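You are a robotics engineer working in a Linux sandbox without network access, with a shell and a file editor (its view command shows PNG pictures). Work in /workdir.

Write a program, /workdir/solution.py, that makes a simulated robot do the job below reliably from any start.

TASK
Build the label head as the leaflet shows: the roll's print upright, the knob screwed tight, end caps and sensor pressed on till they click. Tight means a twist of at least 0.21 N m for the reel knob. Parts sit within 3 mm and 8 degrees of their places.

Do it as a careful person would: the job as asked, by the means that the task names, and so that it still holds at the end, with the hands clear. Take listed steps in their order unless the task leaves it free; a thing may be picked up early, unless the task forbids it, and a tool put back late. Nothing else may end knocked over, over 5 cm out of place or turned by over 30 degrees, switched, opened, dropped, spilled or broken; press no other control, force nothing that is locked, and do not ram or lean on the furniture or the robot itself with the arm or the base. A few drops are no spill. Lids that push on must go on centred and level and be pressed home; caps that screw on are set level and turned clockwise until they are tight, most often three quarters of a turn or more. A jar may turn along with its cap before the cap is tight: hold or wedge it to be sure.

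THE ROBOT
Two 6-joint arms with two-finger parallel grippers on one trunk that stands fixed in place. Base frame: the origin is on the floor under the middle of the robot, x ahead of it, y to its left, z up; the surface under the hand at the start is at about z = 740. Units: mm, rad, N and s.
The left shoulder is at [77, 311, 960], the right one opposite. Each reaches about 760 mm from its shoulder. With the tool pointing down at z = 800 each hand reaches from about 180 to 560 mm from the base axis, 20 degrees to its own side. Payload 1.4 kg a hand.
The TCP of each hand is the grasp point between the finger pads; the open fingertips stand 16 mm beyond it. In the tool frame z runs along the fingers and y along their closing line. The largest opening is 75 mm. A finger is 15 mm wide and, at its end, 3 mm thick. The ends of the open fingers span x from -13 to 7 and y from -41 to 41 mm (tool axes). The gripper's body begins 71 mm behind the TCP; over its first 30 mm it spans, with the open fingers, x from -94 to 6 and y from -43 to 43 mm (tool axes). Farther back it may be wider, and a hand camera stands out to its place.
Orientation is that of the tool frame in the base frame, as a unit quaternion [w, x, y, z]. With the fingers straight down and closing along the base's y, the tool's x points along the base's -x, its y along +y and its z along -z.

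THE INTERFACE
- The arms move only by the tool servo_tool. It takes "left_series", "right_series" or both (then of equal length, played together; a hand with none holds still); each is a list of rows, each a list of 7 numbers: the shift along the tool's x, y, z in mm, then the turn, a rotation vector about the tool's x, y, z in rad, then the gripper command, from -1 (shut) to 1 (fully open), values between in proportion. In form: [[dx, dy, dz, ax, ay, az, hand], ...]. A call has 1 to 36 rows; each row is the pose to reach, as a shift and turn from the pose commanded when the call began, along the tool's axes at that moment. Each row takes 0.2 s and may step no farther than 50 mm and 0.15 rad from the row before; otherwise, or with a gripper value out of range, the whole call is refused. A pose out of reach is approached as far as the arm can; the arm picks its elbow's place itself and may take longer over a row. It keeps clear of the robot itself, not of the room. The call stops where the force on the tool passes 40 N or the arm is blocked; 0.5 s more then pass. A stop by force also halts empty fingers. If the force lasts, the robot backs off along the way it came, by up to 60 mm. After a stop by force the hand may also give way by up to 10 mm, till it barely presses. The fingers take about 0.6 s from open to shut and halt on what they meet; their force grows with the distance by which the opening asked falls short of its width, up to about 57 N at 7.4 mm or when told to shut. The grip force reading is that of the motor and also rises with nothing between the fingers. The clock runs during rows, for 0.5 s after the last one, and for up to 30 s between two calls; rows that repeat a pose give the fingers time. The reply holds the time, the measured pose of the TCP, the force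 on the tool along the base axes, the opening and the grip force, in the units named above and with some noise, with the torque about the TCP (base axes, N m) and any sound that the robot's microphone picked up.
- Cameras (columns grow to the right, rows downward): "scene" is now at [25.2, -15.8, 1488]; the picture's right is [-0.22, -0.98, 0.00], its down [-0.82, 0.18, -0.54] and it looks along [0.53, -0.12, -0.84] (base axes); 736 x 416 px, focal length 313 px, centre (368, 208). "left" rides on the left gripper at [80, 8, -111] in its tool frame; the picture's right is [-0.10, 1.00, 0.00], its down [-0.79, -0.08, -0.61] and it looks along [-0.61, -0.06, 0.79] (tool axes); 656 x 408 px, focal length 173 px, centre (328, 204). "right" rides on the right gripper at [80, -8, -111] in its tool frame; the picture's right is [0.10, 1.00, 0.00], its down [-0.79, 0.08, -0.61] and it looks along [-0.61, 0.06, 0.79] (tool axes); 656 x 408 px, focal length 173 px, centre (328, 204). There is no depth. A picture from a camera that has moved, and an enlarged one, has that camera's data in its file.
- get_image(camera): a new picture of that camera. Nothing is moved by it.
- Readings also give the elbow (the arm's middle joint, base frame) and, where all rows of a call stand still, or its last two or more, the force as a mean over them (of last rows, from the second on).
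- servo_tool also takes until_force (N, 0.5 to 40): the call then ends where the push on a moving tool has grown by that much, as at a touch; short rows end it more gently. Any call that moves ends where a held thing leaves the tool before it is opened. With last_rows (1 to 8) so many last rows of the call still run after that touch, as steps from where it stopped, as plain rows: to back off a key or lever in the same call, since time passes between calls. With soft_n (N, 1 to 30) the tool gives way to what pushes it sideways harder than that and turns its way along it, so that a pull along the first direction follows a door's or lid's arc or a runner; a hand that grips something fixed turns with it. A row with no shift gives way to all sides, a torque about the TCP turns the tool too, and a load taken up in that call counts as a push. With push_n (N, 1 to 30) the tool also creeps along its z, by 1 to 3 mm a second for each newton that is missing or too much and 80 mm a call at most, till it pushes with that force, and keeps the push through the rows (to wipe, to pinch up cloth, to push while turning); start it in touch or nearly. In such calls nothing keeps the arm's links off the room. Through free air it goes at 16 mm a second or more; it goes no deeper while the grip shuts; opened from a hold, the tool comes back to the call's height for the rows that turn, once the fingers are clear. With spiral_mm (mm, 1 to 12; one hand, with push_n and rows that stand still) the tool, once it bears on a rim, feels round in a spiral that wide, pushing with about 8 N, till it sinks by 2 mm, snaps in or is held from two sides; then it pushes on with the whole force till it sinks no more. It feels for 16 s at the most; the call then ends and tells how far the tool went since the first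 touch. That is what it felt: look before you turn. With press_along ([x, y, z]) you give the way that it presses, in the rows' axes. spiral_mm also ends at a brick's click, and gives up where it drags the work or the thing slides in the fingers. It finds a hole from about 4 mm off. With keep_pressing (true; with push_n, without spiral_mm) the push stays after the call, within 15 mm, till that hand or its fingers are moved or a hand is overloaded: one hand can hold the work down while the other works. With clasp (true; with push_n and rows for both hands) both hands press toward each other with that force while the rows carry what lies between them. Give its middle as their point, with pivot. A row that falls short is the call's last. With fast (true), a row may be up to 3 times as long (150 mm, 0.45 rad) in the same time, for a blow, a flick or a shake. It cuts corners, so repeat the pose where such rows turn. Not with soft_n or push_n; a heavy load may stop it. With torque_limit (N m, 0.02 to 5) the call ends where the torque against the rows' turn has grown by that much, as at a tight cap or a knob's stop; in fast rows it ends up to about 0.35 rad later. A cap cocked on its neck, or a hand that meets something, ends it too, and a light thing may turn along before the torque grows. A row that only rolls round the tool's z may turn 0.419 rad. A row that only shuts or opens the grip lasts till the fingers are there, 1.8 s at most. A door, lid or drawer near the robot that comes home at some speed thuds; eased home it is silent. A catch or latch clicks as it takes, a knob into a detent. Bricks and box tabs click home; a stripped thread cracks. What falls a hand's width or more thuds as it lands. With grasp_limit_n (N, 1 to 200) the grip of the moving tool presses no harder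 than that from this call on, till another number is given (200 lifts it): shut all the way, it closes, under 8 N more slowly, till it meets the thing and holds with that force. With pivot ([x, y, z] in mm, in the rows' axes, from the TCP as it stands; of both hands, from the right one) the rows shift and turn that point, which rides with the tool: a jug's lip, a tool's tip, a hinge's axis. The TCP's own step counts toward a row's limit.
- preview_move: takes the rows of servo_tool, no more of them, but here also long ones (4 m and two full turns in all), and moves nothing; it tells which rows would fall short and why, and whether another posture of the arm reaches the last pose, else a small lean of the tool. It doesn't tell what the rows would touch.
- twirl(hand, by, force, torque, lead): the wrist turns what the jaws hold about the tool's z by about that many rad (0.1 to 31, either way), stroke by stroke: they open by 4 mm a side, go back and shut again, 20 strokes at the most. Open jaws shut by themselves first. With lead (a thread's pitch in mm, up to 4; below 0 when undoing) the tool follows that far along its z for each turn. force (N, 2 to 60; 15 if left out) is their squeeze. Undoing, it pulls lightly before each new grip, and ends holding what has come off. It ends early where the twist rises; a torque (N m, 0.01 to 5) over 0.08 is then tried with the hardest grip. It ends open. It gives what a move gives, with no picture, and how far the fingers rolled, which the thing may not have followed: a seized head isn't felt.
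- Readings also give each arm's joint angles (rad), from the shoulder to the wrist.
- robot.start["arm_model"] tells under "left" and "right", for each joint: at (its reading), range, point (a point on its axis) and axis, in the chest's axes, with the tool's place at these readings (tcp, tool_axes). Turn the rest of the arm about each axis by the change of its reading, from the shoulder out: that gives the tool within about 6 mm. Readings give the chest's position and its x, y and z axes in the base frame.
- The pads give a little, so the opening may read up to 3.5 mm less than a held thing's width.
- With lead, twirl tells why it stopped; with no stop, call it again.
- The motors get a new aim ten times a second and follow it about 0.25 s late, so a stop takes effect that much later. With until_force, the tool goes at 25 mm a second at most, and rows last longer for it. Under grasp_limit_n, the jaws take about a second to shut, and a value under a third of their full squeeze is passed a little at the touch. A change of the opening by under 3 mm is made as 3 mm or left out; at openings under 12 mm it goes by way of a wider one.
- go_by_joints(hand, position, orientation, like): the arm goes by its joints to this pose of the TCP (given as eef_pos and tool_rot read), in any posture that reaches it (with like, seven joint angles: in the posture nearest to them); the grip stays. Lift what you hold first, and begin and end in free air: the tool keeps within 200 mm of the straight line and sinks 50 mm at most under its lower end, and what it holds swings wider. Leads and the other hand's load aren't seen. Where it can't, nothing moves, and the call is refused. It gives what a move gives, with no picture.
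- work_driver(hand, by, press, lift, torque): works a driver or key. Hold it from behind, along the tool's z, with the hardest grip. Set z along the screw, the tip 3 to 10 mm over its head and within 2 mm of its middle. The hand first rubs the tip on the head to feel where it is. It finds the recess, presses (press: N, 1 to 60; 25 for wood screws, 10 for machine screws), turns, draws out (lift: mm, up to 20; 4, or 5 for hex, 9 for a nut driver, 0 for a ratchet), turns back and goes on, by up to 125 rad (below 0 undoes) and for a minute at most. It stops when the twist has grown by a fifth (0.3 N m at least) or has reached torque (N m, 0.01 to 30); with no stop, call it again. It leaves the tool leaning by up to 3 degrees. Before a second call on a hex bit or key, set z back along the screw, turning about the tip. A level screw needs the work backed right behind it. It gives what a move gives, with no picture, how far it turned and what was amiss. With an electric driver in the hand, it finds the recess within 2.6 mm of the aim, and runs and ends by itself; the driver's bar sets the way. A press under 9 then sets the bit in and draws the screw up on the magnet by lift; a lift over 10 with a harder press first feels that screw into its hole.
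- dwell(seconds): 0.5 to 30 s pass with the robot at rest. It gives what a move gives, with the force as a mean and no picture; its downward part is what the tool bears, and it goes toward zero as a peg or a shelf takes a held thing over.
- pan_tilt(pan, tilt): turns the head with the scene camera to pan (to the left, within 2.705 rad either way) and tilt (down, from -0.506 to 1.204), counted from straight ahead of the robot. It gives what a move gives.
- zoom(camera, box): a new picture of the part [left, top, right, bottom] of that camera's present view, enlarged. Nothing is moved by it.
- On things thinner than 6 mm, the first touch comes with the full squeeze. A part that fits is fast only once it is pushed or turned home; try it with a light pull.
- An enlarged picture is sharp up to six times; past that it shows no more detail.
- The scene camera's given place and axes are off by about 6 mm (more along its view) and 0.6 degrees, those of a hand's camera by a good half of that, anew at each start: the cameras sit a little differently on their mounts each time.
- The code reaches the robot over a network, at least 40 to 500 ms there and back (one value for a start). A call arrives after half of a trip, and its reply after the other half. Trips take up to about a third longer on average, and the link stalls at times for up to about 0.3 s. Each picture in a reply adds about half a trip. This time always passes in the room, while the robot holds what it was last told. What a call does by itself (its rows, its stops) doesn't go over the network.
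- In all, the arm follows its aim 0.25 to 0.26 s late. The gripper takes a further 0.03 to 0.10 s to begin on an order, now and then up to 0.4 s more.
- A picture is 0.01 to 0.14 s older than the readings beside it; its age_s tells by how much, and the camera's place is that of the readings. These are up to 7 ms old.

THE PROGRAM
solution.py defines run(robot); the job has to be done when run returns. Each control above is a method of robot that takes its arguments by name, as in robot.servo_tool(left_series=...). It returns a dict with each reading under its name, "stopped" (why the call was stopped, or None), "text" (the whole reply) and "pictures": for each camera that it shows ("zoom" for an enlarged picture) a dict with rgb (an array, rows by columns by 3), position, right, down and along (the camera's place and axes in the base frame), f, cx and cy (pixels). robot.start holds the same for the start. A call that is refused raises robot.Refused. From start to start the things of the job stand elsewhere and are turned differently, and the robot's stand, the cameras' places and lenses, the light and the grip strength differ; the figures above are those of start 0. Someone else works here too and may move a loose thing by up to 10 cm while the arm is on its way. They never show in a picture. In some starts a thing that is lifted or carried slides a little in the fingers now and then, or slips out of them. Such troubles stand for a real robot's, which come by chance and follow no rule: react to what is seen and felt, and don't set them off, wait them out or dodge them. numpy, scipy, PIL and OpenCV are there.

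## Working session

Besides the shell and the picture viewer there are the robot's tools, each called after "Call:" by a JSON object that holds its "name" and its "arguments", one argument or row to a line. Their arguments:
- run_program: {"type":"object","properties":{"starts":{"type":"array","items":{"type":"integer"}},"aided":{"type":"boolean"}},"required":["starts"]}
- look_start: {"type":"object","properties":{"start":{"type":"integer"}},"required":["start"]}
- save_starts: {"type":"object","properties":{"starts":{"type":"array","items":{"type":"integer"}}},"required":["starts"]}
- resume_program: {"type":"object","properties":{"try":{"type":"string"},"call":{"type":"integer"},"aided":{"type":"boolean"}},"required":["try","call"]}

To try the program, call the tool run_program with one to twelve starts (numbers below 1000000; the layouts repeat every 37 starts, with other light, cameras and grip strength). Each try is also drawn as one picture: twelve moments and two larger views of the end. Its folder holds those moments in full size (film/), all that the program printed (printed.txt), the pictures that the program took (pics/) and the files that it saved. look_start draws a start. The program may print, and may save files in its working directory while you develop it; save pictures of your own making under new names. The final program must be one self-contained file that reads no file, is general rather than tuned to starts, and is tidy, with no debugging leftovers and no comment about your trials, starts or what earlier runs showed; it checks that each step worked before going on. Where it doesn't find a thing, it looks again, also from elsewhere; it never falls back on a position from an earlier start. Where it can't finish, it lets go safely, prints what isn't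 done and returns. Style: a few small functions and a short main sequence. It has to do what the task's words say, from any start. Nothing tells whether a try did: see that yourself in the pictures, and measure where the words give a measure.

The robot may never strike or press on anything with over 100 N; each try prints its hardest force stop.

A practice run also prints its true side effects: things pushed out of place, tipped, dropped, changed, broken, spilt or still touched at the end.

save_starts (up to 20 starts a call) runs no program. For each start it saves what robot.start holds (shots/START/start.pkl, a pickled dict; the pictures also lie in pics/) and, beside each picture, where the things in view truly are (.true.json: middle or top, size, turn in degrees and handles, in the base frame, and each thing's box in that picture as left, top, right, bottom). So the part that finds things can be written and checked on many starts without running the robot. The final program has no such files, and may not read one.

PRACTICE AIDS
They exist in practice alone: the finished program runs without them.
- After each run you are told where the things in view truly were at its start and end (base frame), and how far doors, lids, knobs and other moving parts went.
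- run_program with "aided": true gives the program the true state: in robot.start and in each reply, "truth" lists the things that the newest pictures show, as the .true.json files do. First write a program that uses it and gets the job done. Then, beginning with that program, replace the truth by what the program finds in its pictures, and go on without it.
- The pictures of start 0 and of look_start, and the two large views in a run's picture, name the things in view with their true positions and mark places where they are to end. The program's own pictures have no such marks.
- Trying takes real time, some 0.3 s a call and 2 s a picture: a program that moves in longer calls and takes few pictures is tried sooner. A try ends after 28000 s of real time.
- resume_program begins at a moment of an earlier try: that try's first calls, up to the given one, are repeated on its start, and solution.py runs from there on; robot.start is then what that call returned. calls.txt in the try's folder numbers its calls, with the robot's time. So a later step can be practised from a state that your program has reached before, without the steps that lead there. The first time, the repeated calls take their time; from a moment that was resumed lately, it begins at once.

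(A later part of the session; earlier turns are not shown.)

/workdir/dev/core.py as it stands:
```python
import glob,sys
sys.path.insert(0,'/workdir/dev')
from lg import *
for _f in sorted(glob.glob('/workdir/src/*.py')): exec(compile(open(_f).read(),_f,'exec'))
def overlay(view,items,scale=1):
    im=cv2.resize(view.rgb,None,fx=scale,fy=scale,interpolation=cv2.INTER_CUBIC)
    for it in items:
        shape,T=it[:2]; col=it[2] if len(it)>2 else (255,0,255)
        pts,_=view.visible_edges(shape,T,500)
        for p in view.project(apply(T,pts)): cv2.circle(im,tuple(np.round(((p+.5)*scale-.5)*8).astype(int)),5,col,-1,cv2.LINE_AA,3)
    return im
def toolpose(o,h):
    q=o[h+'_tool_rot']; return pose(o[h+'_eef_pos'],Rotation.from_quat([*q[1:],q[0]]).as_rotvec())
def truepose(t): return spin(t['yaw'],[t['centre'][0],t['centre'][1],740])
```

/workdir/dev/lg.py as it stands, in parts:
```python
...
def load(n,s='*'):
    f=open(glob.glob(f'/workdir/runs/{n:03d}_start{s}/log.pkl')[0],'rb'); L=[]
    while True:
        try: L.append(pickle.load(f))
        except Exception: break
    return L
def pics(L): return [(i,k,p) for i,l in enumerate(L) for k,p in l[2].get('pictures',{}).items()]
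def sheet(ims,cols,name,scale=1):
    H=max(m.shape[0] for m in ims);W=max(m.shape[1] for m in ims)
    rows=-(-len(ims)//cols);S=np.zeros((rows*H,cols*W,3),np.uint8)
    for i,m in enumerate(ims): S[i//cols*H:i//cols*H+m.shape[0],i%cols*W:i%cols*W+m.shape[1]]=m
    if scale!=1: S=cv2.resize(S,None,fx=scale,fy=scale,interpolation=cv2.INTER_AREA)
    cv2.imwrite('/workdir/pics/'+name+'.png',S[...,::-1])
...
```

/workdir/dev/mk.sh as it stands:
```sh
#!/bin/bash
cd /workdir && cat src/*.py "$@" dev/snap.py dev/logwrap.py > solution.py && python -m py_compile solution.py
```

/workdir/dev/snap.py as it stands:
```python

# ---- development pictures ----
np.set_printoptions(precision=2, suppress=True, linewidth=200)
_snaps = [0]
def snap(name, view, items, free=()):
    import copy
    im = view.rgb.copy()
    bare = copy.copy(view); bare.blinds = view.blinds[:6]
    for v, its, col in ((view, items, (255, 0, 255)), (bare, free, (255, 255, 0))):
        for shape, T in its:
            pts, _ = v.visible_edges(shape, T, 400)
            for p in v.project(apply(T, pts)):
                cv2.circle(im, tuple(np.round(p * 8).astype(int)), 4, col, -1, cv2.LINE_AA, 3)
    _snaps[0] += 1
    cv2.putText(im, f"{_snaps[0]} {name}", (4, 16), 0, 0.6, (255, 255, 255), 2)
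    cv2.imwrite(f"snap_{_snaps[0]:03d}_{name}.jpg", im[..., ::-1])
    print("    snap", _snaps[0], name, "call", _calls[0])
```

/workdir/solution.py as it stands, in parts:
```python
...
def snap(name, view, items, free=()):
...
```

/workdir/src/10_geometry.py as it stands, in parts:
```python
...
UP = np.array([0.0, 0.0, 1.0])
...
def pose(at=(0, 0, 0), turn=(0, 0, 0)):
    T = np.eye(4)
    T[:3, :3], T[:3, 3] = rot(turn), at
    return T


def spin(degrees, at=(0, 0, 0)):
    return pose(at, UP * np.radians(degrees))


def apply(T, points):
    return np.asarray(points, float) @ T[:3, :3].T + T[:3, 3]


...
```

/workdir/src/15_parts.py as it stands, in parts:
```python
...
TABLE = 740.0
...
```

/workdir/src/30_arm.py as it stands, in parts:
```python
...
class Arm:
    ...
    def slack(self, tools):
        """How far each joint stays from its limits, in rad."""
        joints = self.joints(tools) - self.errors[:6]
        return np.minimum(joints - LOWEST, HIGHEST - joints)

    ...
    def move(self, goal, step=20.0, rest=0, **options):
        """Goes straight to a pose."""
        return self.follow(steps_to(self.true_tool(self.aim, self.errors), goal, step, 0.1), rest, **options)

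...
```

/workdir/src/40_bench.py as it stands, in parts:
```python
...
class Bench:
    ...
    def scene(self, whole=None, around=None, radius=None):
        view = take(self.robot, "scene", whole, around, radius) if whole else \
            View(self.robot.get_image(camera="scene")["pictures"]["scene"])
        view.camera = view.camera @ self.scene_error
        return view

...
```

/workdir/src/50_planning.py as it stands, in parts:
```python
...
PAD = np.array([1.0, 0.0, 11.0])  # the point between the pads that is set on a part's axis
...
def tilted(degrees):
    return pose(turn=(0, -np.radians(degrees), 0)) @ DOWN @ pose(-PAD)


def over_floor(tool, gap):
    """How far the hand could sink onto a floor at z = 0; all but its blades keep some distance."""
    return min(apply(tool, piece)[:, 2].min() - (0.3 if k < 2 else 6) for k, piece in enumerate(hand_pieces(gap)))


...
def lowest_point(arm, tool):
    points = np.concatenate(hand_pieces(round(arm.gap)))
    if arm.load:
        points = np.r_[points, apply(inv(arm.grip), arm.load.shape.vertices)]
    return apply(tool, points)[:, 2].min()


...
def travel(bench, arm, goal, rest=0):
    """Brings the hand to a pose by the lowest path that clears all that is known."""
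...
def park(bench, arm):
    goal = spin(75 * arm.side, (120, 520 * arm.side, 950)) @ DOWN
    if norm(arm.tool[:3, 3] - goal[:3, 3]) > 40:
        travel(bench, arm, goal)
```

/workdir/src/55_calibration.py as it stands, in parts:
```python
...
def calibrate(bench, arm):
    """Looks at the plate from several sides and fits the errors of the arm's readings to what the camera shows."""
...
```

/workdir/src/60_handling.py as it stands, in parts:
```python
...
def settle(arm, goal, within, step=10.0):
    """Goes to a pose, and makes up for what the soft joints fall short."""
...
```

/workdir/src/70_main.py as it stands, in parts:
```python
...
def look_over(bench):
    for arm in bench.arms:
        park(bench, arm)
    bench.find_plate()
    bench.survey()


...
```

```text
start 8: the program ran to its end; ended at 20 s after 18 calls; force stops 0; side effects: none; picture: runs/016_start8/film.png
truly, at the start (base frame, mm): label head plate middle [372.0, -82.0, 786.0], turned 88.0 degrees; reel hub middle [292.0, 156.0, 762.0], turned 35.0 degrees; narrow label roll middle [473.0, 252.0, 760.0], turned -178.0 degrees; reel disc middle [532.0, -12.0, 747.0], turned 96.0 degrees; guide roller middle [260.0, -168.0, 761.0], turned -60.0 degrees; guide roller middle [475.0, 153.0, 761.0], turned -4.0 degrees; drive roller middle [552.0, -397.0, 761.0], turned -74.0 degrees; card core middle [459.0, -401.0, 761.0], turned 10.0 degrees; peel block middle [219.0, -407.0, 761.0], turned 134.0 degrees; reel knob middle [498.0, 91.0, 748.0], turned 117.0 degrees; end cap middle [537.0, -182.0, 747.0], turned 179.0 degrees; end cap middle [221.0, -335.0, 747.0], turned 154.0 degrees; gap sensor middle [276.0, -301.0, 749.0], turned -14.0 degrees
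truly, at the end (base frame, mm): label head plate middle [372.0, -82.0, 786.0], turned 88.0 degrees; reel hub middle [292.0, 156.0, 762.0], turned 35.0 degrees; narrow label roll middle [473.0, 252.0, 760.0], turned -178.0 degrees; reel disc middle [532.0, -12.0, 747.0], turned 96.0 degrees; guide roller middle [260.0, -168.0, 761.0], turned -60.0 degrees; guide roller middle [475.0, 153.0, 761.0], turned -4.0 degrees; drive roller middle [552.0, -397.0, 761.0], turned -74.0 degrees; card core middle [459.0, -401.0, 761.0], turned 10.0 degrees; peel block middle [219.0, -407.0, 761.0], turned 134.0 degrees; reel knob middle [498.0, 91.0, 748.0], turned 117.0 degrees; end cap middle [537.0, -182.0, 747.0], turned 179.0 degrees; end cap middle [221.0, -335.0, 747.0], turned 154.0 degrees; gap sensor middle [276.0, -301.0, 749.0], turned -14.0 degrees
  seek reel hub [283. 155. 760.] 0.98 [291. 159. 740.] 1.0
  seek reel disc [519.  -6. 760.] 0.98 [532.  -7. 740.] 1.0
  seek label roll [481. 263. 760.] 0.96 [471. 256. 740.] 1.0
  seek peel block [ 227. -413.  760.] 0.95 [ 222. -405.  740.] 1.0
  seek gap sensor [ 275. -294.  760.] 0.98 [ 284. -275.  748.] -0.0
  seek card core [ 462. -398.  760.] 1.0 [ 462. -397.  740.] 1.0
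  seek drive roller [ 557. -394.  760.] 0.99 [ 555. -393.  740.] 1.0
  seek reel knob [493.  95. 760.] 0.97 [497.  95. 740.] 1.0
  seek back guide roller [ 268. -170.  760.] 0.82 [ 261. -165.  740.] 1.0
  seek front guide roller [487. 161. 760.] 0.8 [474. 157. 740.] 1.0
  seek back end cap [ 219. -327.  760.] 0.87 [ 223. -333.  740.] 1.0
  seek front end cap [ 529. -174.  760.] 0.86 [ 530. -175.  749.] -0.0
cpu 4.273394231
                                                                                                                                                                                                                                                                                                                                                                                                                                                                                                                                                                                                                                                                                                                                                                                                                                                                                                                                                                                                                                                                                                                                                                                                                                                                                                                                                                                                                                                                                                                                                                                                                                                                .

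start 9: the program ran to its end; ended at 15 s after 18 calls; force stops 0; side effects: none; picture: runs/016_start9/film.png
truly, at the start (base frame, mm): label head plate middle [430.0, 0.0, 786.0], turned -90.0 degrees; reel hub middle [239.0, 229.0, 762.0], turned -61.0 degrees; narrow label roll middle [514.0, 344.0, 760.0], turned 61.0 degrees; reel disc middle [586.0, 94.0, 747.0], turned -7.0 degrees; guide roller middle [297.0, 102.0, 761.0], turned 111.0 degrees; guide roller middle [484.0, 256.0, 761.0], turned 53.0 degrees; drive roller middle [341.0, -391.0, 761.0], turned 163.0 degrees; card core middle [314.0, -270.0, 761.0], turned 27.0 degrees; peel block middle [283.0, -325.0, 761.0], turned -20.0 degrees; reel knob middle [336.0, 301.0, 748.0], turned 94.0 degrees; end cap middle [629.0, -19.0, 747.0], turned 104.0 degrees; end cap middle [374.0, -476.0, 747.0], turned 83.0 degrees; gap sensor middle [410.0, -213.0, 749.0], turned -29.0 degrees
truly, at the end (base frame, mm): label head plate middle [430.0, 0.0, 786.0], turned -90.0 degrees; reel hub middle [239.0, 229.0, 762.0], turned -61.0 degrees; narrow label roll middle [514.0, 344.0, 760.0], turned 61.0 degrees; reel disc middle [586.0, 94.0, 747.0], turned -7.0 degrees; guide roller middle [297.0, 102.0, 761.0], turned 111.0 degrees; guide roller middle [484.0, 256.0, 761.0], turned 53.0 degrees; drive roller middle [341.0, -391.0, 761.0], turned 163.0 degrees; card core middle [314.0, -270.0, 761.0], turned 27.0 degrees; peel block middle [283.0, -325.0, 761.0], turned -20.0 degrees; reel knob middle [336.0, 301.0, 748.0], turned 94.0 degrees; end cap middle [629.0, -19.0, 747.0], turned 104.0 degrees; end cap middle [374.0, -476.0, 747.0], turned 83.0 degrees; gap sensor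 middle [410.0, -213.0, 749.0], turned -29.0 degrees
  seek reel hub [239. 219. 760.] 0.94 [246. 225. 740.] 1.0
  seek reel disc [578.  88. 760.] 0.99 [591.  90. 740.] 1.0
  seek label roll [527. 346. 760.] 0.96 [519. 339. 740.] 1.0
  seek peel block [ 296. -334.  760.] 1.0 [ 291. -330.  740.] 1.0
  seek gap sensor [ 412. -214.  760.] 0.95 [ 429. -196.  749.] 0.0
  seek card core [ 321. -275.  760.] 1.0 [ 321. -275.  740.] 1.0
  seek drive roller [ 350. -398.  760.] 0.98 [ 348. -396.  740.] 1.0
  seek reel knob [339. 293. 760.] 0.96 [343. 297. 740.] 1.0
  seek back guide roller [312. 101. 760.] 0.73 [304.  98. 740.] 1.0
  seek back guide roller [503. 260. 760.] 0.69 [490. 252. 740.] 1.0
  seek front guide roller [503. 260. 760.] 0.69 [490. 252. 740.] 1.0
  seek back end cap [ 375. -472.  760.] 0.88 [ 376. -473.  750.] -0.0
  seek front end cap [625. -23. 760.] 0.83 [635. -23. 740.] 1.0
cpu 4.541661486
                                                                                                                                                                                                                                                                                                                                                                                                                                                                                                                                                                                                                                                                                                                                                                                                                                                                                                                                                                                                                                                                                                                                                                                                                                                                                                                                                                                                                                                                                                                                             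                                                                                                                   .
```

Call:
{"name": "run_program", "arguments": {
  "starts": [10,11,12,13,14,15,16,17,18,19],
  "aided": true
}}

```text
start 10: the program ran to its end; ended at 20 s after 19 calls; force stops 0; side effects: none; picture: runs/017_start10/film.png
truly, at the start (base frame, mm): label head plate middle [579.0, -122.0, 786.0], turned 1.0 degrees; reel hub middle [543.0, 151.0, 762.0], turned -61.0 degrees; narrow label roll middle [451.0, 309.0, 760.0], turned 47.0 degrees; reel disc middle [374.0, 70.0, 747.0], turned -60.0 degrees; guide roller middle [447.0, 380.0, 761.0], turned 125.0 degrees; guide roller middle [662.0, 65.0, 761.0], turned -168.0 degrees; drive roller middle [381.0, -303.0, 761.0], turned 55.0 degrees; card core middle [403.0, -234.0, 761.0], turned -13.0 degrees; peel block middle [470.0, -387.0, 761.0], turned -156.0 degrees; reel knob middle [639.0, 195.0, 748.0], turned 150.0 degrees; end cap middle [471.0, -2.0, 747.0], turned 91.0 degrees; gap sensor middle [526.0, -262.0, 749.0], turned -34.0 degrees
truly, at the end (base frame, mm): label head plate middle [579.0, -122.0, 786.0], turned 1.0 degrees; reel hub middle [543.0, 151.0, 762.0], turned -61.0 degrees; narrow label roll middle [451.0, 309.0, 760.0], turned 47.0 degrees; reel disc middle [374.0, 70.0, 747.0], turned -60.0 degrees; guide roller middle [447.0, 380.0, 761.0], turned 125.0 degrees; guide roller middle [662.0, 65.0, 761.0], turned -168.0 degrees; drive roller middle [381.0, -303.0, 761.0], turned 55.0 degrees; card core middle [403.0, -234.0, 761.0], turned -13.0 degrees; peel block middle [470.0, -387.0, 761.0], turned -156.0 degrees; reel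 knob middle [639.0, 195.0, 748.0], turned 150.0 degrees; end cap middle [471.0, -2.0, 747.0], turned 91.0 degrees; end cap middle [796.0, -286.0, 747.0], turned -154.0 degrees; gap sensor middle [526.0, -262.0, 749.0], turned -34.0 degrees
 [542. 156. 740.] 1.0
  seek reel disc [365.  72. 760.] 0.96 [374.  74. 740.] 1.0
  seek label roll [458. 320. 760.] 0.98 [450. 313. 740.] 1.0
  seek peel block [ 481. -390.  760.] 0.98 [ 471. -383.  739.] 1.0
  seek gap sensor [ 520. -255.  760.] 0.96 [ 540. -238.  749.] 0.0
  seek card core [ 404. -231.  760.] 1.0 [ 403. -230.  740.] 1.0
  seek drive roller [ 384. -300.  760.] 0.98 [ 381. -299.  741.] 1.0
  seek reel knob [633. 198. 760.] 0.99 [639. 200. 740.] 1.0
  seek back guide roller [459. 396. 760.] 0.78 [436. 375. 750.] 0.0
  seek back guide roller [681.  72. 760.] 0.82 [662.  69. 740.] 1.0
  seek front guide roller [459. 396. 760.] 0.78 [436. 375. 750.] 0.0
  seek front guide roller [1001.  277.  760.] 0.37 [986. 304. 750.] -0.0
  seek back end cap [463.   2. 760.] 0.87 [471.   3. 740.] 1.0
  seek front end cap [ 784. -277.  760.] 0.92 [ 788. -278.  749.] 0.0
cpu 4.758529061
                                                                                                                                                                                                                                                                                                                                                                                                                                                                                                                                                                                                                                                                                                                                                                                                                                                                                                                                                                                                                                                                                                                                                                                                                                                                                                             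                                                                                                                                                                                                                                                                                                                                                   .

start 11: the program ran to its end; ended at 14 s after 19 calls; force stops 0; side effects: none; picture: runs/017_start11/film.png
truly, at the start (base frame, mm): label head plate middle [489.0, -83.0, 786.0], turned -162.0 degrees; reel hub middle [511.0, 302.0, 762.0], turned 13.0 degrees; narrow label roll middle [377.0, 316.0, 760.0], turned 170.0 degrees; reel disc middle [529.0, 133.0, 747.0], turned 116.0 degrees; guide roller middle [435.0, 79.0, 761.0], turned 14.0 degrees; guide roller middle [610.0, 81.0, 761.0], turned 140.0 degrees; drive roller middle [293.0, -121.0, 761.0], turned -56.0 degrees; card core middle [712.0, -248.0, 761.0], turned -7.0 degrees; peel block middle [399.0, -352.0, 761.0], turned 153.0 degrees; reel knob middle [640.0, 152.0, 748.0], turned -54.0 degrees; end cap middle [540.0, -312.0, 747.0], turned -36.0 degrees; end cap middle [464.0, -495.0, 747.0], turned -64.0 degrees; gap sensor middle [356.0, -285.0, 749.0], turned -15.0 degrees
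truly, at the end (base frame, mm): label head plate middle [489.0, -83.0, 786.0], turned -162.0 degrees; reel hub middle [511.0, 302.0, 762.0], turned 13.0 degrees; narrow label roll middle [377.0, 316.0, 760.0], turned 170.0 degrees; reel disc middle [529.0, 133.0, 747.0], turned 116.0 degrees; guide roller middle [435.0, 79.0, 761.0], turned 14.0 degrees; guide roller middle [610.0, 81.0, 761.0], turned 140.0 degrees; drive roller middle [293.0, -121.0, 761.0], turned -56.0 degrees; card core middle [712.0, -248.0, 761.0], turned -7.0 degrees; peel block middle [399.0, -352.0, 761.0], turned 153.0 degrees; reel knob middle [640.0, 152.0, 748.0], turned -54.0 degrees; end cap middle [540.0, -312.0, 747.0], turned -36.0 degrees; end cap middle [464.0, -495.0, 747.0], turned -64.0 degrees; gap sensor middle [356.0, -285.0, 749.0], turned -15.0 degrees
509. 304. 740.] 1.0
  seek reel disc [517. 132. 760.] 1.0 [529. 135. 740.] 1.0
  seek label roll [383. 326. 760.] 0.97 [374. 317. 740.] 1.0
  seek peel block [ 413. -356.  760.] 0.99 [ 404. -350.  740.] 1.0
  seek gap sensor [ 356. -280.  760.] 0.97 [ 367. -261.  749.] 0.0
  seek card core [ 717. -243.  760.] 1.0 [ 716. -244.  740.] 1.0
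  seek drive roller [ 299. -120.  760.] 0.99 [ 296. -120.  740.] 1.0
  seek reel knob [636. 155. 760.] 0.99 [640. 156. 740.] 1.0
  seek back guide roller [448.  84. 760.] 0.74 [435.  82. 740.] 1.0
  seek back guide roller [628.  88. 760.] 0.87 [610.  85. 740.] 1.0
  seek front guide roller [448.  84. 760.] 0.74 [435.  82. 740.] 1.0
  seek front guide roller [944. 324. 760.] 0.46 [924. 308. 750.] -0.0
  seek back end cap [ 463. -485.  760.] 0.87 [ 471. -493.  740.] 1.0
  seek front end cap [ 535. -303.  760.] 0.9 [ 537. -305.  750.] -0.0
cpu 4.856873783
                                                                                                                                                                                                                                                                                                                                                                                                                                                                                                                                                                                                                                                                                                                                                                                                                                                                                                                                                                                                                                                                                                                                                                                                                                                                                                                                                                                                                                                                                                                                                                                                                                                                .

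start 12: the program ran to its end; ended at 21 s after 18 calls; force stops 0; side effects: none; picture: runs/017_start12/film.png
truly, at the start (base frame, mm): label head plate middle [513.0, -108.0, 786.0], turned -98.0 degrees; reel hub middle [639.0, 123.0, 762.0], turned -68.0 degrees; narrow label roll middle [389.0, 116.0, 760.0], turned 83.0 degrees; reel disc middle [686.0, -14.0, 747.0], turned -76.0 degrees; guide roller middle [526.0, 323.0, 761.0], turned 8.0 degrees; guide roller middle [485.0, 75.0, 761.0], turned 84.0 degrees; drive roller middle [391.0, -322.0, 761.0], turned 126.0 degrees; card core middle [378.0, -238.0, 761.0], turned 0.0 degrees; peel block middle [372.0, -10.0, 761.0], turned 157.0 degrees; reel knob middle [393.0, 265.0, 748.0], turned 70.0 degrees; end cap middle [635.0, -247.0, 747.0], turned -27.0 degrees; end cap middle [480.0, -437.0, 747.0], turned -7.0 degrees; gap sensor middle [663.0, -458.0, 749.0], turned -169.0 degrees
truly, at the end (base frame, mm): label head plate middle [513.0, -108.0, 786.0], turned -98.0 degrees; reel hub middle [639.0, 123.0, 762.0], turned -68.0 degrees; narrow label roll middle [389.0, 116.0, 760.0], turned 83.0 degrees; reel disc middle [686.0, -14.0, 747.0], turned -76.0 degrees; guide roller middle [526.0, 323.0, 761.0], turned 8.0 degrees; guide roller middle [485.0, 75.0, 761.0], turned 84.0 degrees; drive roller middle [391.0, -322.0, 761.0], turned 126.0 degrees; card core middle [378.0, -238.0, 761.0], turned 0.0 degrees; peel block middle [372.0, -10.0, 761.0], turned 157.0 degrees; reel knob middle [393.0, 265.0, 748.0], turned 70.0 degrees; end cap middle [635.0, -247.0, 747.0], turned -27.0 degrees; end cap middle [480.0, -437.0, 747.0], turned -7.0 degrees; gap sensor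 middle [663.0, -458.0, 749.0], turned -169.0 degrees
  seek reel hub [631. 118. 760.] 0.96 [644. 120. 740.] 1.0
  seek reel disc [673. -17. 760.] 0.98 [690. -18. 740.] 1.0
  seek label roll [402. 116. 760.] 0.99 [393. 113. 740.] 1.0
  seek peel block [387. -13. 760.] 0.97 [376. -13. 740.] 1.0
  seek gap sensor [ 657. -456.  760.] 0.89 [ 670. -486.  749.] -0.0
  seek card core [ 382. -241.  760.] 1.0 [ 381. -240.  741.] 1.0
  seek drive roller [ 396. -326.  760.] 0.99 [ 394. -324.  741.] 1.0
  seek reel knob [394. 260. 760.] 0.96 [398. 262. 740.] 1.0
  seek back guide roller [546. 330. 760.] 0.74 [531. 319. 740.] 1.0
  seek back guide roller [504.  75. 760.] 0.7 [490.  73. 740.] 1.0
  seek front guide roller [504.  75. 760.] 0.7 [490.  73. 740.] 1.0
  seek back end cap [ 475. -432.  760.] 0.88 [ 477. -434.  749.] 0.0
  seek front end cap [ 628. -246.  760.] 0.9 [ 630. -247.  749.] -0.0
cpu 4.544502855
                                                                                                                                                                                                                                                                                                                                                                                                                                                                                                                                                                                                                                                                                                                                                                                                                                                                                                                                                                                                                                                                                                                                                                                                                                                                                                                                                                                                                                                                                                                                             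                                                                                                                   .

start 13: the program ran to its end; ended at 16 s after 19 calls; force stops 0; side effects: none; picture: runs/017_start13/film.png
truly, at the start (base frame, mm): label head plate middle [484.0, -117.0, 786.0], turned -90.0 degrees; reel hub middle [447.0, 146.0, 762.0], turned 102.0 degrees; narrow label roll middle [638.0, 84.0, 760.0], turned -38.0 degrees; reel disc middle [336.0, -31.0, 747.0], turned 43.0 degrees; guide roller middle [434.0, 49.0, 761.0], turned 93.0 degrees; guide roller middle [560.0, 85.0, 761.0], turned 102.0 degrees; drive roller middle [333.0, -134.0, 761.0], turned -68.0 degrees; card core middle [466.0, -384.0, 761.0], turned -13.0 degrees; peel block middle [678.0, -131.0, 761.0], turned -78.0 degrees; reel knob middle [639.0, 178.0, 748.0], turned 63.0 degrees; end cap middle [683.0, -60.0, 747.0], turned 106.0 degrees; end cap middle [540.0, -293.0, 747.0], turned -95.0 degrees; gap sensor middle [479.0, -453.0, 749.0], turned 10.0 degrees
truly, at the end (base frame, mm): label head plate middle [484.0, -117.0, 786.0], turned -90.0 degrees; reel hub middle [447.0, 146.0, 762.0], turned 102.0 degrees; narrow label roll middle [638.0, 84.0, 760.0], turned -38.0 degrees; reel disc middle [336.0, -31.0, 747.0], turned 43.0 degrees; guide roller middle [434.0, 49.0, 761.0], turned 93.0 degrees; guide roller middle [560.0, 85.0, 761.0], turned 102.0 degrees; drive roller middle [333.0, -134.0, 761.0], turned -68.0 degrees; card core middle [466.0, -384.0, 761.0], turned -13.0 degrees; peel block middle [678.0, -131.0, 761.0], turned -78.0 degrees; reel knob middle [639.0, 178.0, 748.0], turned 63.0 degrees; end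 cap middle [683.0, -60.0, 747.0], turned 106.0 degrees; end cap middle [540.0, -293.0, 747.0], turned -95.0 degrees; gap sensor middle [479.0, -453.0, 749.0], turned 10.0 degrees
block [648. 160. 760.] 0.0 [628. 147. 740.] 1.0
  seek peel block [ 667. -122.  760.] 0.36 [ 653. -133.  740.] 1.0
  seek peel block [ 948. -415.  760.] 0.51 [ 937. -447.  748.] 0.0
  seek gap sensor [ 467. -463.  760.] 0.96 [ 468. -445.  749.] 0.0
  seek card core [ 462. -400.  760.] 1.0 [ 460. -399.  740.] 1.0
  seek drive roller [ 331. -150.  760.] 0.99 [ 328. -149.  740.] 1.0
  seek reel knob [629. 159. 760.] 0.99 [634. 160. 740.] 1.0
  seek back guide roller [573.  71. 760.] 0.85 [557.  69. 740.] 1.0
  seek front guide roller [442.  35. 760.] 0.77 [430.  34. 740.] 1.0
  seek front guide roller [ 667. -122.  760.] 0.47 [ 658. -128.  751.] 0.0
  seek front guide roller [ 948. -415.  760.] 0.48 [ 935. -446.  750.] 0.0
  seek back end cap [ 525. -303.  760.] 0.89 [ 534. -308.  740.] 1.0
  seek front end cap [668. -75. 760.] 0.87 [678. -77. 740.] 1.0
MISSING peel block
cpu 5.678209757
                                                                                                                                                                                                                                                                                                                                                                                                                                                                                                                                                                                                                                                                                                                                                                                                                                                                                                                                                                                                                                                                                                                                                                                                                                                                                                                                                                          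                                                                                                                                                                                                                                                                                      .

start 14: the program ran to its end; ended at 15 s after 18 calls; force stops 0; side effects: none; picture: runs/017_start14/film.png
truly, at the start (base frame, mm): label head plate middle [472.0, -101.0, 786.0], turned -12.0 degrees; reel hub middle [411.0, 352.0, 762.0], turned -51.0 degrees; narrow label roll middle [624.0, 254.0, 760.0], turned -32.0 degrees; reel disc middle [475.0, 91.0, 747.0], turned 123.0 degrees; guide roller middle [344.0, 222.0, 761.0], turned -10.0 degrees; guide roller middle [578.0, 29.0, 761.0], turned -109.0 degrees; drive roller middle [665.0, -143.0, 761.0], turned -9.0 degrees; card core middle [424.0, -418.0, 761.0], turned -116.0 degrees; peel block middle [680.0, -62.0, 761.0], turned -105.0 degrees; reel knob middle [677.0, 119.0, 748.0], turned -179.0 degrees; end cap middle [329.0, -244.0, 747.0], turned -17.0 degrees; end cap middle [548.0, -404.0, 747.0], turned -137.0 degrees; gap sensor middle [415.0, -345.0, 749.0], turned 28.0 degrees
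truly, at the end (base frame, mm): label head plate middle [472.0, -101.0, 786.0], turned -12.0 degrees; reel hub middle [411.0, 352.0, 762.0], turned -51.0 degrees; narrow label roll middle [624.0, 254.0, 760.0], turned -32.0 degrees; reel disc middle [475.0, 91.0, 747.0], turned 123.0 degrees; guide roller middle [344.0, 222.0, 761.0], turned -10.0 degrees; guide roller middle [578.0, 29.0, 761.0], turned -109.0 degrees; drive roller middle [665.0, -143.0, 761.0], turned -9.0 degrees; card core middle [424.0, -418.0, 761.0], turned -116.0 degrees; peel block middle [680.0, -62.0, 761.0], turned -105.0 degrees; reel knob middle [677.0, 119.0, 748.0], turned -179.0 degrees; end cap middle [329.0, -244.0, 747.0], turned -17.0 degrees; end cap middle [548.0, -404.0, 747.0], turned -137.0 degrees; gap sensor middle [415.0, -345.0, 749.0], turned 28.0 degrees
 1.0
  seek peel block [344. 236. 760.] 0.34 [342. 235. 740.] 1.0
  seek peel block [586.  40. 760.] 0.31 [573.  39. 740.] 1.0
  seek peel block [678. -69. 760.] 0.51 [681. -35. 749.] 0.0
  seek gap sensor [ 406. -332.  760.] 0.98 [ 400. -316.  749.] 0.0
  seek card core [ 422. -410.  760.] 1.0 [ 420. -409.  740.] 1.0
  seek drive roller [ 663. -133.  760.] 0.99 [ 659. -133.  740.] 1.0
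  seek reel knob [662. 127. 760.] 0.99 [669. 129. 740.] 1.0
  seek back guide roller [344. 236. 760.] 0.71 [335. 230. 740.] 1.0
  seek back guide roller [586.  40. 760.] 0.84 [570.  39. 740.] 1.0
  seek front guide roller [344. 236. 760.] 0.71 [335. 230. 740.] 1.0
  seek front guide roller [678. -69. 760.] 0.44 [669. -65. 740.] 1.0
  seek back end cap [ 536. -387.  760.] 0.92 [ 537. -389.  749.] -0.0
  seek front end cap [ 318. -232.  760.] 0.91 [ 324. -236.  740.] 1.0
MISSING peel block
cpu 4.940356927
                                                                                                                                                                                                                                                                                                                                                                                                                                                                                                                                                                                                                                                                                                                                                                                                                                                                                                                                                                                                                                                                                                                                                                                                                                                                                                                                                                                                                                                                                                                                                                                                                                                                .

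start 15: the program ran to its end; ended at 16 s after 21 calls; force stops 0; side effects: none; picture: runs/017_start15/film.png
truly, at the start (base frame, mm): label head plate middle [478.0, -113.0, 786.0], turned -102.0 degrees; reel hub middle [370.0, 107.0, 762.0], turned 23.0 degrees; narrow label roll middle [377.0, 329.0, 760.0], turned -9.0 degrees; reel disc middle [515.0, 183.0, 747.0], turned 140.0 degrees; guide roller middle [659.0, 131.0, 761.0], turned -148.0 degrees; guide roller middle [620.0, -73.0, 761.0], turned 26.0 degrees; drive roller middle [345.0, -490.0, 761.0], turned 49.0 degrees; card core middle [408.0, -328.0, 761.0], turned -170.0 degrees; peel block middle [341.0, -405.0, 761.0], turned -79.0 degrees; reel knob middle [380.0, 244.0, 748.0], turned 115.0 degrees; end cap middle [634.0, -167.0, 747.0], turned 144.0 degrees; end cap middle [631.0, -253.0, 747.0], turned -162.0 degrees; gap sensor middle [639.0, -345.0, 749.0], turned 174.0 degrees
truly, at the end (base frame, mm): label head plate middle [478.0, -113.0, 786.0], turned -102.0 degrees; reel hub middle [370.0, 107.0, 762.0], turned 23.0 degrees; narrow label roll middle [377.0, 329.0, 760.0], turned -9.0 degrees; reel disc middle [515.0, 183.0, 747.0], turned 140.0 degrees; guide roller middle [659.0, 131.0, 761.0], turned -148.0 degrees; guide roller middle [620.0, -73.0, 761.0], turned 26.0 degrees; drive roller middle [345.0, -490.0, 761.0], turned 49.0 degrees; card core middle [408.0, -328.0, 761.0], turned -170.0 degrees; peel block middle [341.0, -405.0, 761.0], turned -79.0 degrees; reel knob middle [380.0, 244.0, 748.0], turned 115.0 degrees; end cap middle [634.0, -167.0, 747.0], turned 144.0 degrees; end cap middle [631.0, -253.0, 747.0], turned -162.0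 degrees; gap sensor middle [639.0, -345.0, 749.0], turned 174.0 degrees
404. -333.  760.] 0.99 [ 403. -333.  739.] 1.0
  seek drive roller [ 342. -498.  760.] 0.99 [ 340. -496.  740.] 1.0
  seek reel knob [370. 237. 760.] 0.96 [374. 239. 740.] 1.0
  seek back guide roller [987. 144. 760.] 0.61 [983. 126. 750.] 0.0
  seek back guide roller [986.   2. 760.] 0.31 [1005.  -17.  749.] -0.0
  seek back guide roller [ 985. -115.  760.] 0.31 [ 950. -135.  750.] -0.0
  seek back guide roller [671. 130. 760.] 0.87 [653. 126. 740.] 1.0
  seek front guide roller [987. 144. 760.] 0.61 [983. 126. 750.] 0.0
  seek front guide roller [986.   2. 760.] 0.31 [1005.  -17.  749.] -0.0
  seek front guide roller [ 985. -115.  760.] 0.31 [ 950. -135.  750.] -0.0
  seek front guide roller [632. -80. 760.] 0.9 [615. -77. 740.] 1.0
  seek back end cap [ 618. -168.  760.] 0.9 [ 621. -169.  749.] 0.0
  seek front end cap [ 616. -252.  760.] 0.9 [ 618. -254.  749.] 0.0
cpu 5.657741597
                                                                                                                                                                                                                                                                                                                                                                                                                                                                                                                                                                                                                                                                                                                                                                                                                                                                                                                                                                                                                                                                                                                                                                                                                                                                                                                                                                                                                                                                                     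                                                                                                                                                                           .

start 16: the program ran to its end; ended at 16 s after 18 calls; force stops 0; side effects: none; picture: runs/017_start16/film.png
truly, at the start (base frame, mm): label head plate middle [347.0, -104.0, 786.0], turned 61.0 degrees; reel hub middle [284.0, 116.0, 762.0], turned -95.0 degrees; narrow label roll middle [327.0, 240.0, 760.0], turned -19.0 degrees; reel disc middle [580.0, 141.0, 747.0], turned -171.0 degrees; guide roller middle [530.0, -88.0, 761.0], turned -42.0 degrees; guide roller middle [510.0, 68.0, 761.0], turned -105.0 degrees; drive roller middle [410.0, -522.0, 761.0], turned 47.0 degrees; card core middle [273.0, -302.0, 761.0], turned -149.0 degrees; peel block middle [533.0, 5.0, 761.0], turned -144.0 degrees; reel knob middle [445.0, 221.0, 748.0], turned -160.0 degrees; end cap middle [304.0, -430.0, 747.0], turned 71.0 degrees; end cap middle [440.0, -460.0, 747.0], turned -66.0 degrees; gap sensor middle [585.0, -460.0, 749.0], turned 37.0 degrees
truly, at the end (base frame, mm): label head plate middle [347.0, -104.0, 786.0], turned 61.0 degrees; reel hub middle [284.0, 116.0, 762.0], turned -95.0 degrees; narrow label roll middle [327.0, 240.0, 760.0], turned -19.0 degrees; reel disc middle [580.0, 141.0, 747.0], turned -171.0 degrees; guide roller middle [530.0, -88.0, 761.0], turned -42.0 degrees; guide roller middle [510.0, 68.0, 761.0], turned -105.0 degrees; drive roller middle [410.0, -522.0, 761.0], turned 47.0 degrees; card core middle [273.0, -302.0, 761.0], turned -149.0 degrees; peel block middle [533.0, 5.0, 761.0], turned -144.0 degrees; reel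 knob middle [445.0, 221.0, 748.0], turned -160.0 degrees; end cap middle [304.0, -430.0, 747.0], turned 71.0 degrees; end cap middle [440.0, -460.0, 747.0], turned -66.0 degrees; gap sensor middle [585.0, -460.0, 749.0], turned 37.0 degrees
  seek reel hub [271. 112. 760.] 0.97 [279. 115. 740.] 1.0
  seek reel disc [561. 138. 760.] 0.96 [574. 142. 740.] 1.0
  seek label roll [328. 245. 760.] 0.96 [322. 239. 740.] 1.0
  seek peel block [539.   8. 760.] 0.99 [528.   5. 740.] 1.0
  seek gap sensor [ 575. -454.  760.] 0.96 [ 568. -441.  749.] -0.0
  seek card core [ 270. -304.  760.] 0.99 [ 270. -303.  740.] 1.0
  seek drive roller [ 410. -525.  760.] 0.99 [ 408. -523.  740.] 1.0
  seek reel knob [435. 219. 760.] 0.98 [439. 221. 740.] 1.0
  seek back guide roller [519.  69. 760.] 0.85 [505.  67. 740.] 1.0
  seek front guide roller [541. -90. 760.] 0.87 [526. -88. 740.] 1.0
  seek back end cap [ 297. -423.  760.] 0.84 [ 302. -431.  739.] 1.0
  seek front end cap [ 430. -452.  760.] 0.87 [ 437. -461.  740.] 1.0
cpu 4.375488679
                                                                                                                                                                                                                                                                                                                                                                                                                                                                                                                                                                                                                                                                                                                                                                                                                                                                                                                                                                                                                                                                                                                                                                                                                                                                                                                                                                                                                  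                                                                                                                                                                                                                                              .

start 17: the program ran to its end; ended at 17 s after 18 calls; force stops 0; side effects: none; picture: runs/017_start17/film.png
truly, at the start (base frame, mm): label head plate middle [428.0, 239.0, 786.0], turned -90.0 degrees; reel hub middle [488.0, 593.0, 762.0], turned -27.0 degrees; narrow label roll middle [361.0, 523.0, 760.0], turned -48.0 degrees; reel disc middle [642.0, 371.0, 747.0], turned -84.0 degrees; guide roller middle [632.0, 211.0, 761.0], turned -97.0 degrees; guide roller middle [767.0, 372.0, 761.0], turned -30.0 degrees; drive roller middle [376.0, -173.0, 761.0], turned 107.0 degrees; card core middle [633.0, 44.0, 761.0], turned -144.0 degrees; peel block middle [432.0, -67.0, 761.0], turned -176.0 degrees; reel knob middle [315.0, 172.0, 748.0], turned 86.0 degrees; end cap middle [595.0, 162.0, 747.0], turned -92.0 degrees; end cap middle [535.0, -140.0, 747.0], turned 22.0 degrees; gap sensor middle [359.0, -270.0, 749.0], turned 149.0 degrees
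truly, at the end (base frame, mm): label head plate middle [428.0, 239.0, 786.0], turned -90.0 degrees; reel hub middle [488.0, 593.0, 762.0], turned -27.0 degrees; narrow label roll middle [361.0, 523.0, 760.0], turned -48.0 degrees; reel disc middle [642.0, 371.0, 747.0], turned -84.0 degrees; guide roller middle [632.0, 211.0, 761.0], turned -97.0 degrees; guide roller middle [767.0, 372.0, 761.0], turned -30.0 degrees; drive roller middle [376.0, -173.0, 761.0], turned 107.0 degrees; card core middle [633.0, 44.0, 761.0], turned -144.0 degrees; peel block middle [432.0, -67.0, 761.0], turned -176.0 degrees; reel knob middle [315.0, 172.0, 748.0], turned 86.0 degrees; end cap middle [595.0, 162.0, 747.0], turned -92.0 degrees; end cap middle [535.0, -140.0, 747.0], turned 22.0 degrees; gap sensor middle [359.0, -270.0, 749.0], turned 149.0 degrees
  seek reel hub [481. 579. 760.] 0.91 [491. 590. 740.] 1.0
  seek reel disc [630. 360. 760.] 0.98 [645. 368. 740.] 1.0
  seek label roll [372. 533. 760.] 0.96 [364. 520. 740.] 1.0
  seek peel block [447. -71. 760.] 0.99 [436. -70. 740.] 1.0
  seek gap sensor [ 358. -270.  760.] 0.93 [ 351. -294.  749.] 0.0
  seek card core [640.  42. 760.] 1.0 [637.  41. 740.] 1.0
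  seek drive roller [ 382. -177.  760.] 0.98 [ 380. -176.  740.] 1.0
  seek reel knob [316. 168. 760.] 0.95 [319. 169. 740.] 1.0
  seek back guide roller [791. 379. 760.] 0.81 [769. 368. 740.] 1.0
  seek front guide roller [652. 214. 760.] 0.86 [635. 208. 740.] 1.0
  seek back end cap [ 530. -140.  760.] 0.87 [ 531. -141.  749.] 0.0
  seek front end cap [590. 157. 760.] 0.9 [599. 158. 740.] 1.0
cpu 4.166704217
                                                                                                                                                                                                                                                                                                                                                                                                                                                                                                                                                                                                                                                                                                                                                                                                                                                                                                                                                                                                                                                                                                                                                                                                                                                                                                                                                                                                                                                                                                                                                                                                                                                                .

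start 18: the program ran to its end; ended at 16 s after 20 calls; force stops 0; side effects: none; picture: runs/017_start18/film.png
truly, at the start (base frame, mm): label head plate middle [480.0, -50.0, 786.0], turned -90.0 degrees; reel hub middle [643.0, 49.0, 762.0], turned 110.0 degrees; narrow label roll middle [367.0, 302.0, 760.0], turned 59.0 degrees; reel disc middle [479.0, 365.0, 747.0], turned 21.0 degrees; guide roller middle [656.0, -55.0, 761.0], turned 78.0 degrees; guide roller middle [555.0, 227.0, 761.0], turned 21.0 degrees; drive roller middle [383.0, -242.0, 761.0], turned -17.0 degrees; card core middle [303.0, -449.0, 761.0], turned -163.0 degrees; peel block middle [320.0, -63.0, 761.0], turned 165.0 degrees; reel knob middle [398.0, 163.0, 748.0], turned 146.0 degrees; end cap middle [343.0, -155.0, 747.0], turned -56.0 degrees; end cap middle [464.0, -230.0, 747.0], turned -140.0 degrees; gap sensor middle [618.0, -200.0, 749.0], turned 67.0 degrees
truly, at the end (base frame, mm): label head plate middle [480.0, -50.0, 786.0], turned -90.0 degrees; reel hub middle [643.0, 49.0, 762.0], turned 110.0 degrees; narrow label roll middle [367.0, 302.0, 760.0], turned 59.0 degrees; reel disc middle [479.0, 365.0, 747.0], turned 21.0 degrees; guide roller middle [656.0, -55.0, 761.0], turned 78.0 degrees; guide roller middle [555.0, 227.0, 761.0], turned 21.0 degrees; drive roller middle [383.0, -242.0, 761.0], turned -17.0 degrees; card core middle [303.0, -449.0, 761.0], turned -163.0 degrees; peel block middle [320.0, -63.0, 761.0], turned 165.0 degrees; reel knob middle [398.0, 163.0, 748.0], turned 146.0 degrees; end cap middle [343.0, -155.0, 747.0], turned -56.0 degrees; end cap middle [464.0, -230.0, 747.0], turned -140.0 degrees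; gap sensor middle [618.0, -200.0, 749.0], turned 67.0 degrees
5. -187.  749.] -0.0
  seek card core [ 305. -449.  760.] 0.98 [ 305. -448.  740.] 1.0
  seek drive roller [ 385. -240.  760.] 0.95 [ 382. -239.  741.] 1.0
  seek reel knob [390. 164. 760.] 0.96 [395. 166. 740.] 1.0
  seek back guide roller [1002.  244.  760.] 0.48 [991. 262. 750.] 0.0
  seek back guide roller [1017. -206.  760.] 0.48 [1011. -218.  750.] -0.0
  seek back guide roller [566. 237. 760.] 0.68 [550. 230. 740.] 1.0
  seek back guide roller [989. 407. 760.] 0.29 [993. 380. 750.] -0.0
  seek front guide roller [1002.  244.  760.] 0.48 [991. 262. 750.] 0.0
  seek front guide roller [1017. -206.  760.] 0.48 [1011. -218.  750.] -0.0
  seek front guide roller [989. 407. 760.] 0.29 [993. 380. 750.] -0.0
  seek back end cap [ 456. -223.  760.] 0.85 [ 464. -227.  740.] 1.0
  seek front end cap [ 336. -150.  760.] 0.91 [ 342. -152.  740.] 1.0
MISSING front guide roller
cpu 5.72651273
                                                                                                                                                                                                                                                                                                                                                                                                                                                                                                                                                                                                                                                                                                                                                                                                                                                                                                                                                                                                                                                                                                                                                                                                                                                                                                                                                                                                                                                                                              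                                                                                                                                                                  .

start 19: the program ran to its end; ended at 21 s after 19 calls; force stops 0; side effects: none; picture: runs/017_start19/film.png
truly, at the start (base frame, mm): label head plate middle [480.0, -150.0, 786.0], turned -90.0 degrees; reel hub middle [704.0, 180.0, 762.0], turned -33.0 degrees; narrow label roll middle [386.0, 41.0, 760.0], turned 80.0 degrees; reel disc middle [556.0, 72.0, 747.0], turned 20.0 degrees; guide roller middle [548.0, 169.0, 761.0], turned -25.0 degrees; guide roller middle [478.0, 22.0, 761.0], turned 101.0 degrees; drive roller middle [495.0, -353.0, 761.0], turned 157.0 degrees; card core middle [343.0, -268.0, 761.0], turned -131.0 degrees; peel block middle [341.0, -412.0, 761.0], turned 49.0 degrees; reel knob middle [348.0, -96.0, 748.0], turned 158.0 degrees; end cap middle [442.0, -347.0, 747.0], turned 18.0 degrees; gap sensor middle [541.0, -613.0, 749.0], turned -41.0 degrees
truly, at the end (base frame, mm): label head plate middle [480.0, -150.0, 786.0], turned -90.0 degrees; reel hub middle [704.0, 180.0, 762.0], turned -33.0 degrees; narrow label roll middle [386.0, 41.0, 760.0], turned 80.0 degrees; reel disc middle [556.0, 72.0, 747.0], turned 20.0 degrees; guide roller middle [548.0, 169.0, 761.0], turned -25.0 degrees; guide roller middle [478.0, 22.0, 761.0], turned 101.0 degrees; drive roller middle [495.0, -353.0, 761.0], turned 157.0 degrees; card core middle [343.0, -268.0, 761.0], turned -131.0 degrees; peel block middle [341.0, -412.0, 761.0], turned 49.0 degrees; reel knob middle [348.0, -96.0, 748.0], turned 158.0 degrees; end cap middle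 [442.0, -347.0, 747.0], turned 18.0 degrees; end cap middle [535.0, -445.0, 747.0], turned -71.0 degrees; gap sensor middle [541.0, -613.0, 749.0], turned -41.0 degrees
 186. 740.] 1.0
  seek reel disc [540.  76. 760.] 0.98 [553.  78. 740.] 1.0
  seek label roll [392.  47. 760.] 0.99 [383.  46. 740.] 1.0
  seek peel block [ 351. -420.  760.] 0.99 [ 341. -408.  740.] 1.0
  seek gap sensor [ 534. -600.  760.] 0.95 [ 557. -590.  749.] 0.0
  seek card core [ 341. -263.  760.] 0.99 [ 342. -264.  740.] 1.0
  seek drive roller [ 497. -350.  760.] 1.0 [ 495. -348.  740.] 1.0
  seek reel knob [344. -90. 760.] 0.94 [346. -91. 741.] 1.0
  seek back guide roller [488.  27. 760.] 0.8 [475.  27. 740.] 1.0
  seek back guide roller [561. 180. 760.] 0.8 [544. 174. 740.] 1.0
  seek front guide roller [488.  27. 760.] 0.8 [475.  27. 740.] 1.0
  seek front guide roller [ 952. -424.  760.] 0.53 [ 933. -410.  750.] -0.0
  seek back end cap [ 527. -432.  760.] 0.9 [ 528. -434.  750.] -0.0
  seek front end cap [ 435. -335.  760.] 0.91 [ 441. -342.  740.] 1.0
cpu 4.721311851
                                                                                                                                                                                                                                                                                                                                                                                                                                                                                                                                                                                                                                                                                                                                                                                                                                                                                                                                                                                                                                                                                                                                                                                                                                                                                                                                                                                    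                                                                                                                                                                                                                                                                            .
```

```bash
cd /workdir && cat > dev/t4.py <<'EOF'
exec(open('/workdir/dev/core.py').read())
ims=[]
for r,s in ((16,7),(17,10),(17,13),(17,14),(17,18),(17,15)):
    L=load(r,s); P=pics(L); w=[p for i,k,p in P if k=='scene' and i>0][-1]
    ims.append(w['rgb'])
sheet(ims,2,'a')
EOF
python dev/t4.py
```

```text
(no output)
```

View /workdir/pics/a.png

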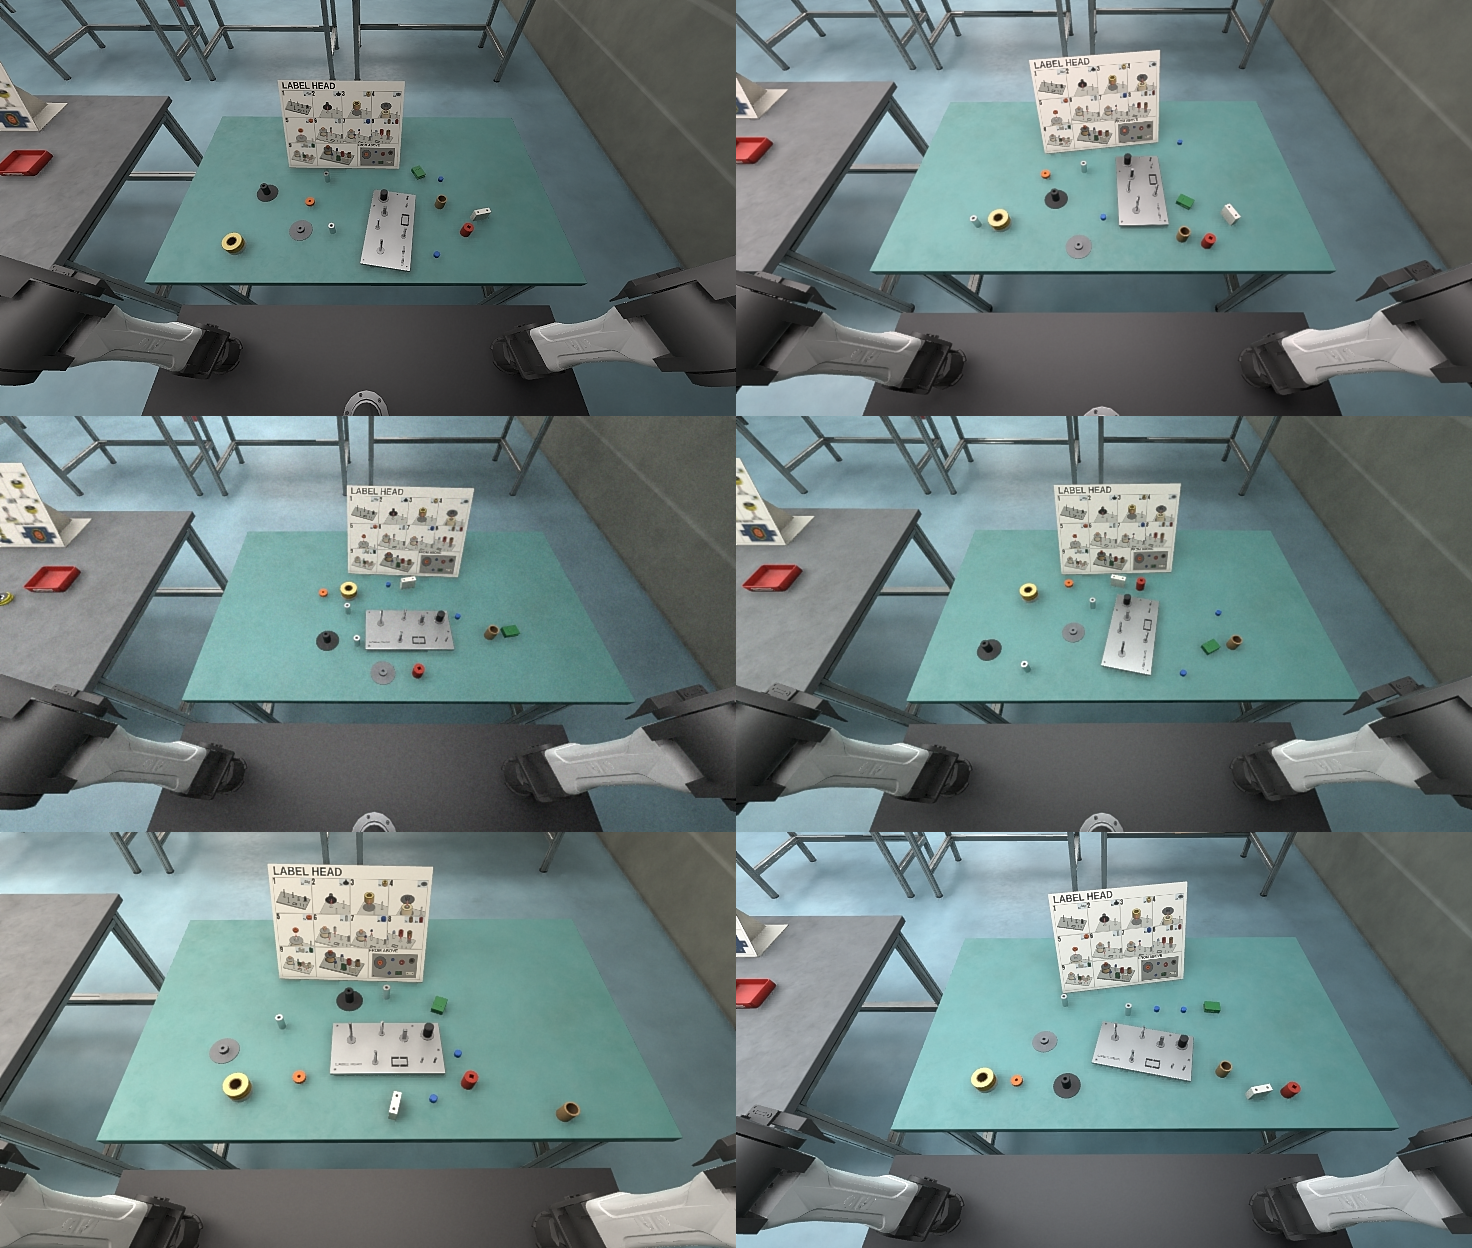

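```bash
cd /workdir && cat > dev/main_touch.py <<'EOF'
def run(robot):
    bench = Bench(robot)
    look_over(bench)
    arm = bench.arms[1]
    calibrate(bench, arm)
    arm.opening = 34
    for tilt, roll, dist in ((56, 0, 640), (64, 0, 660), (74, 0, 680), (72, 90, 690), (72, -90, 690)):
        base = spin(-22, (60, -300, 0)) @ pose((dist, 0, TABLE))
        def at(h): return base @ pose(UP * h) @ tilted(tilt) @ pose(PAD) @ spin(roll) @ pose(-PAD)
        h0 = -over_floor(at(0) @ np.eye(4), 34) + TABLE + 10
        print("TILT", tilt, roll, h0, arm.slack(at(h0)))
        travel(bench, arm, at(h0 + 20), rest=1)
        settle(arm, at(h0), 1.5)
        for h in np.arange(h0, 2, -3):
            arm.move(at(h), 3, rest=0, touching=True)
            T = arm.tool
            print("  h", round(h, 1), "pad", round(apply(T, PAD)[2] - TABLE, 1), "tilt", round(np.degrees(np.arccos(-T[2, 2])), 1), "cam", round(apply(T, (106, 0, -102))[2] - TABLE, 1), "low", round(lowest_point(arm, T) - TABLE, 1), arm.force, arm.torque)
            if apply(T, (80, 0, -111))[2] - apply(at(h), (80, 0, -111))[2] > 12 or arm.force[2] > 20: break
        w = bench.scene(); v = bench.scene(w, apply(arm.tool, (0, 0, -60)), 130); snap("hand", v, [])
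        arm.move(at(h0 + 20), 10)
    park(bench, arm)
EOF
dev/mk.sh dev/main_touch.py
```

```text
(no output)
```

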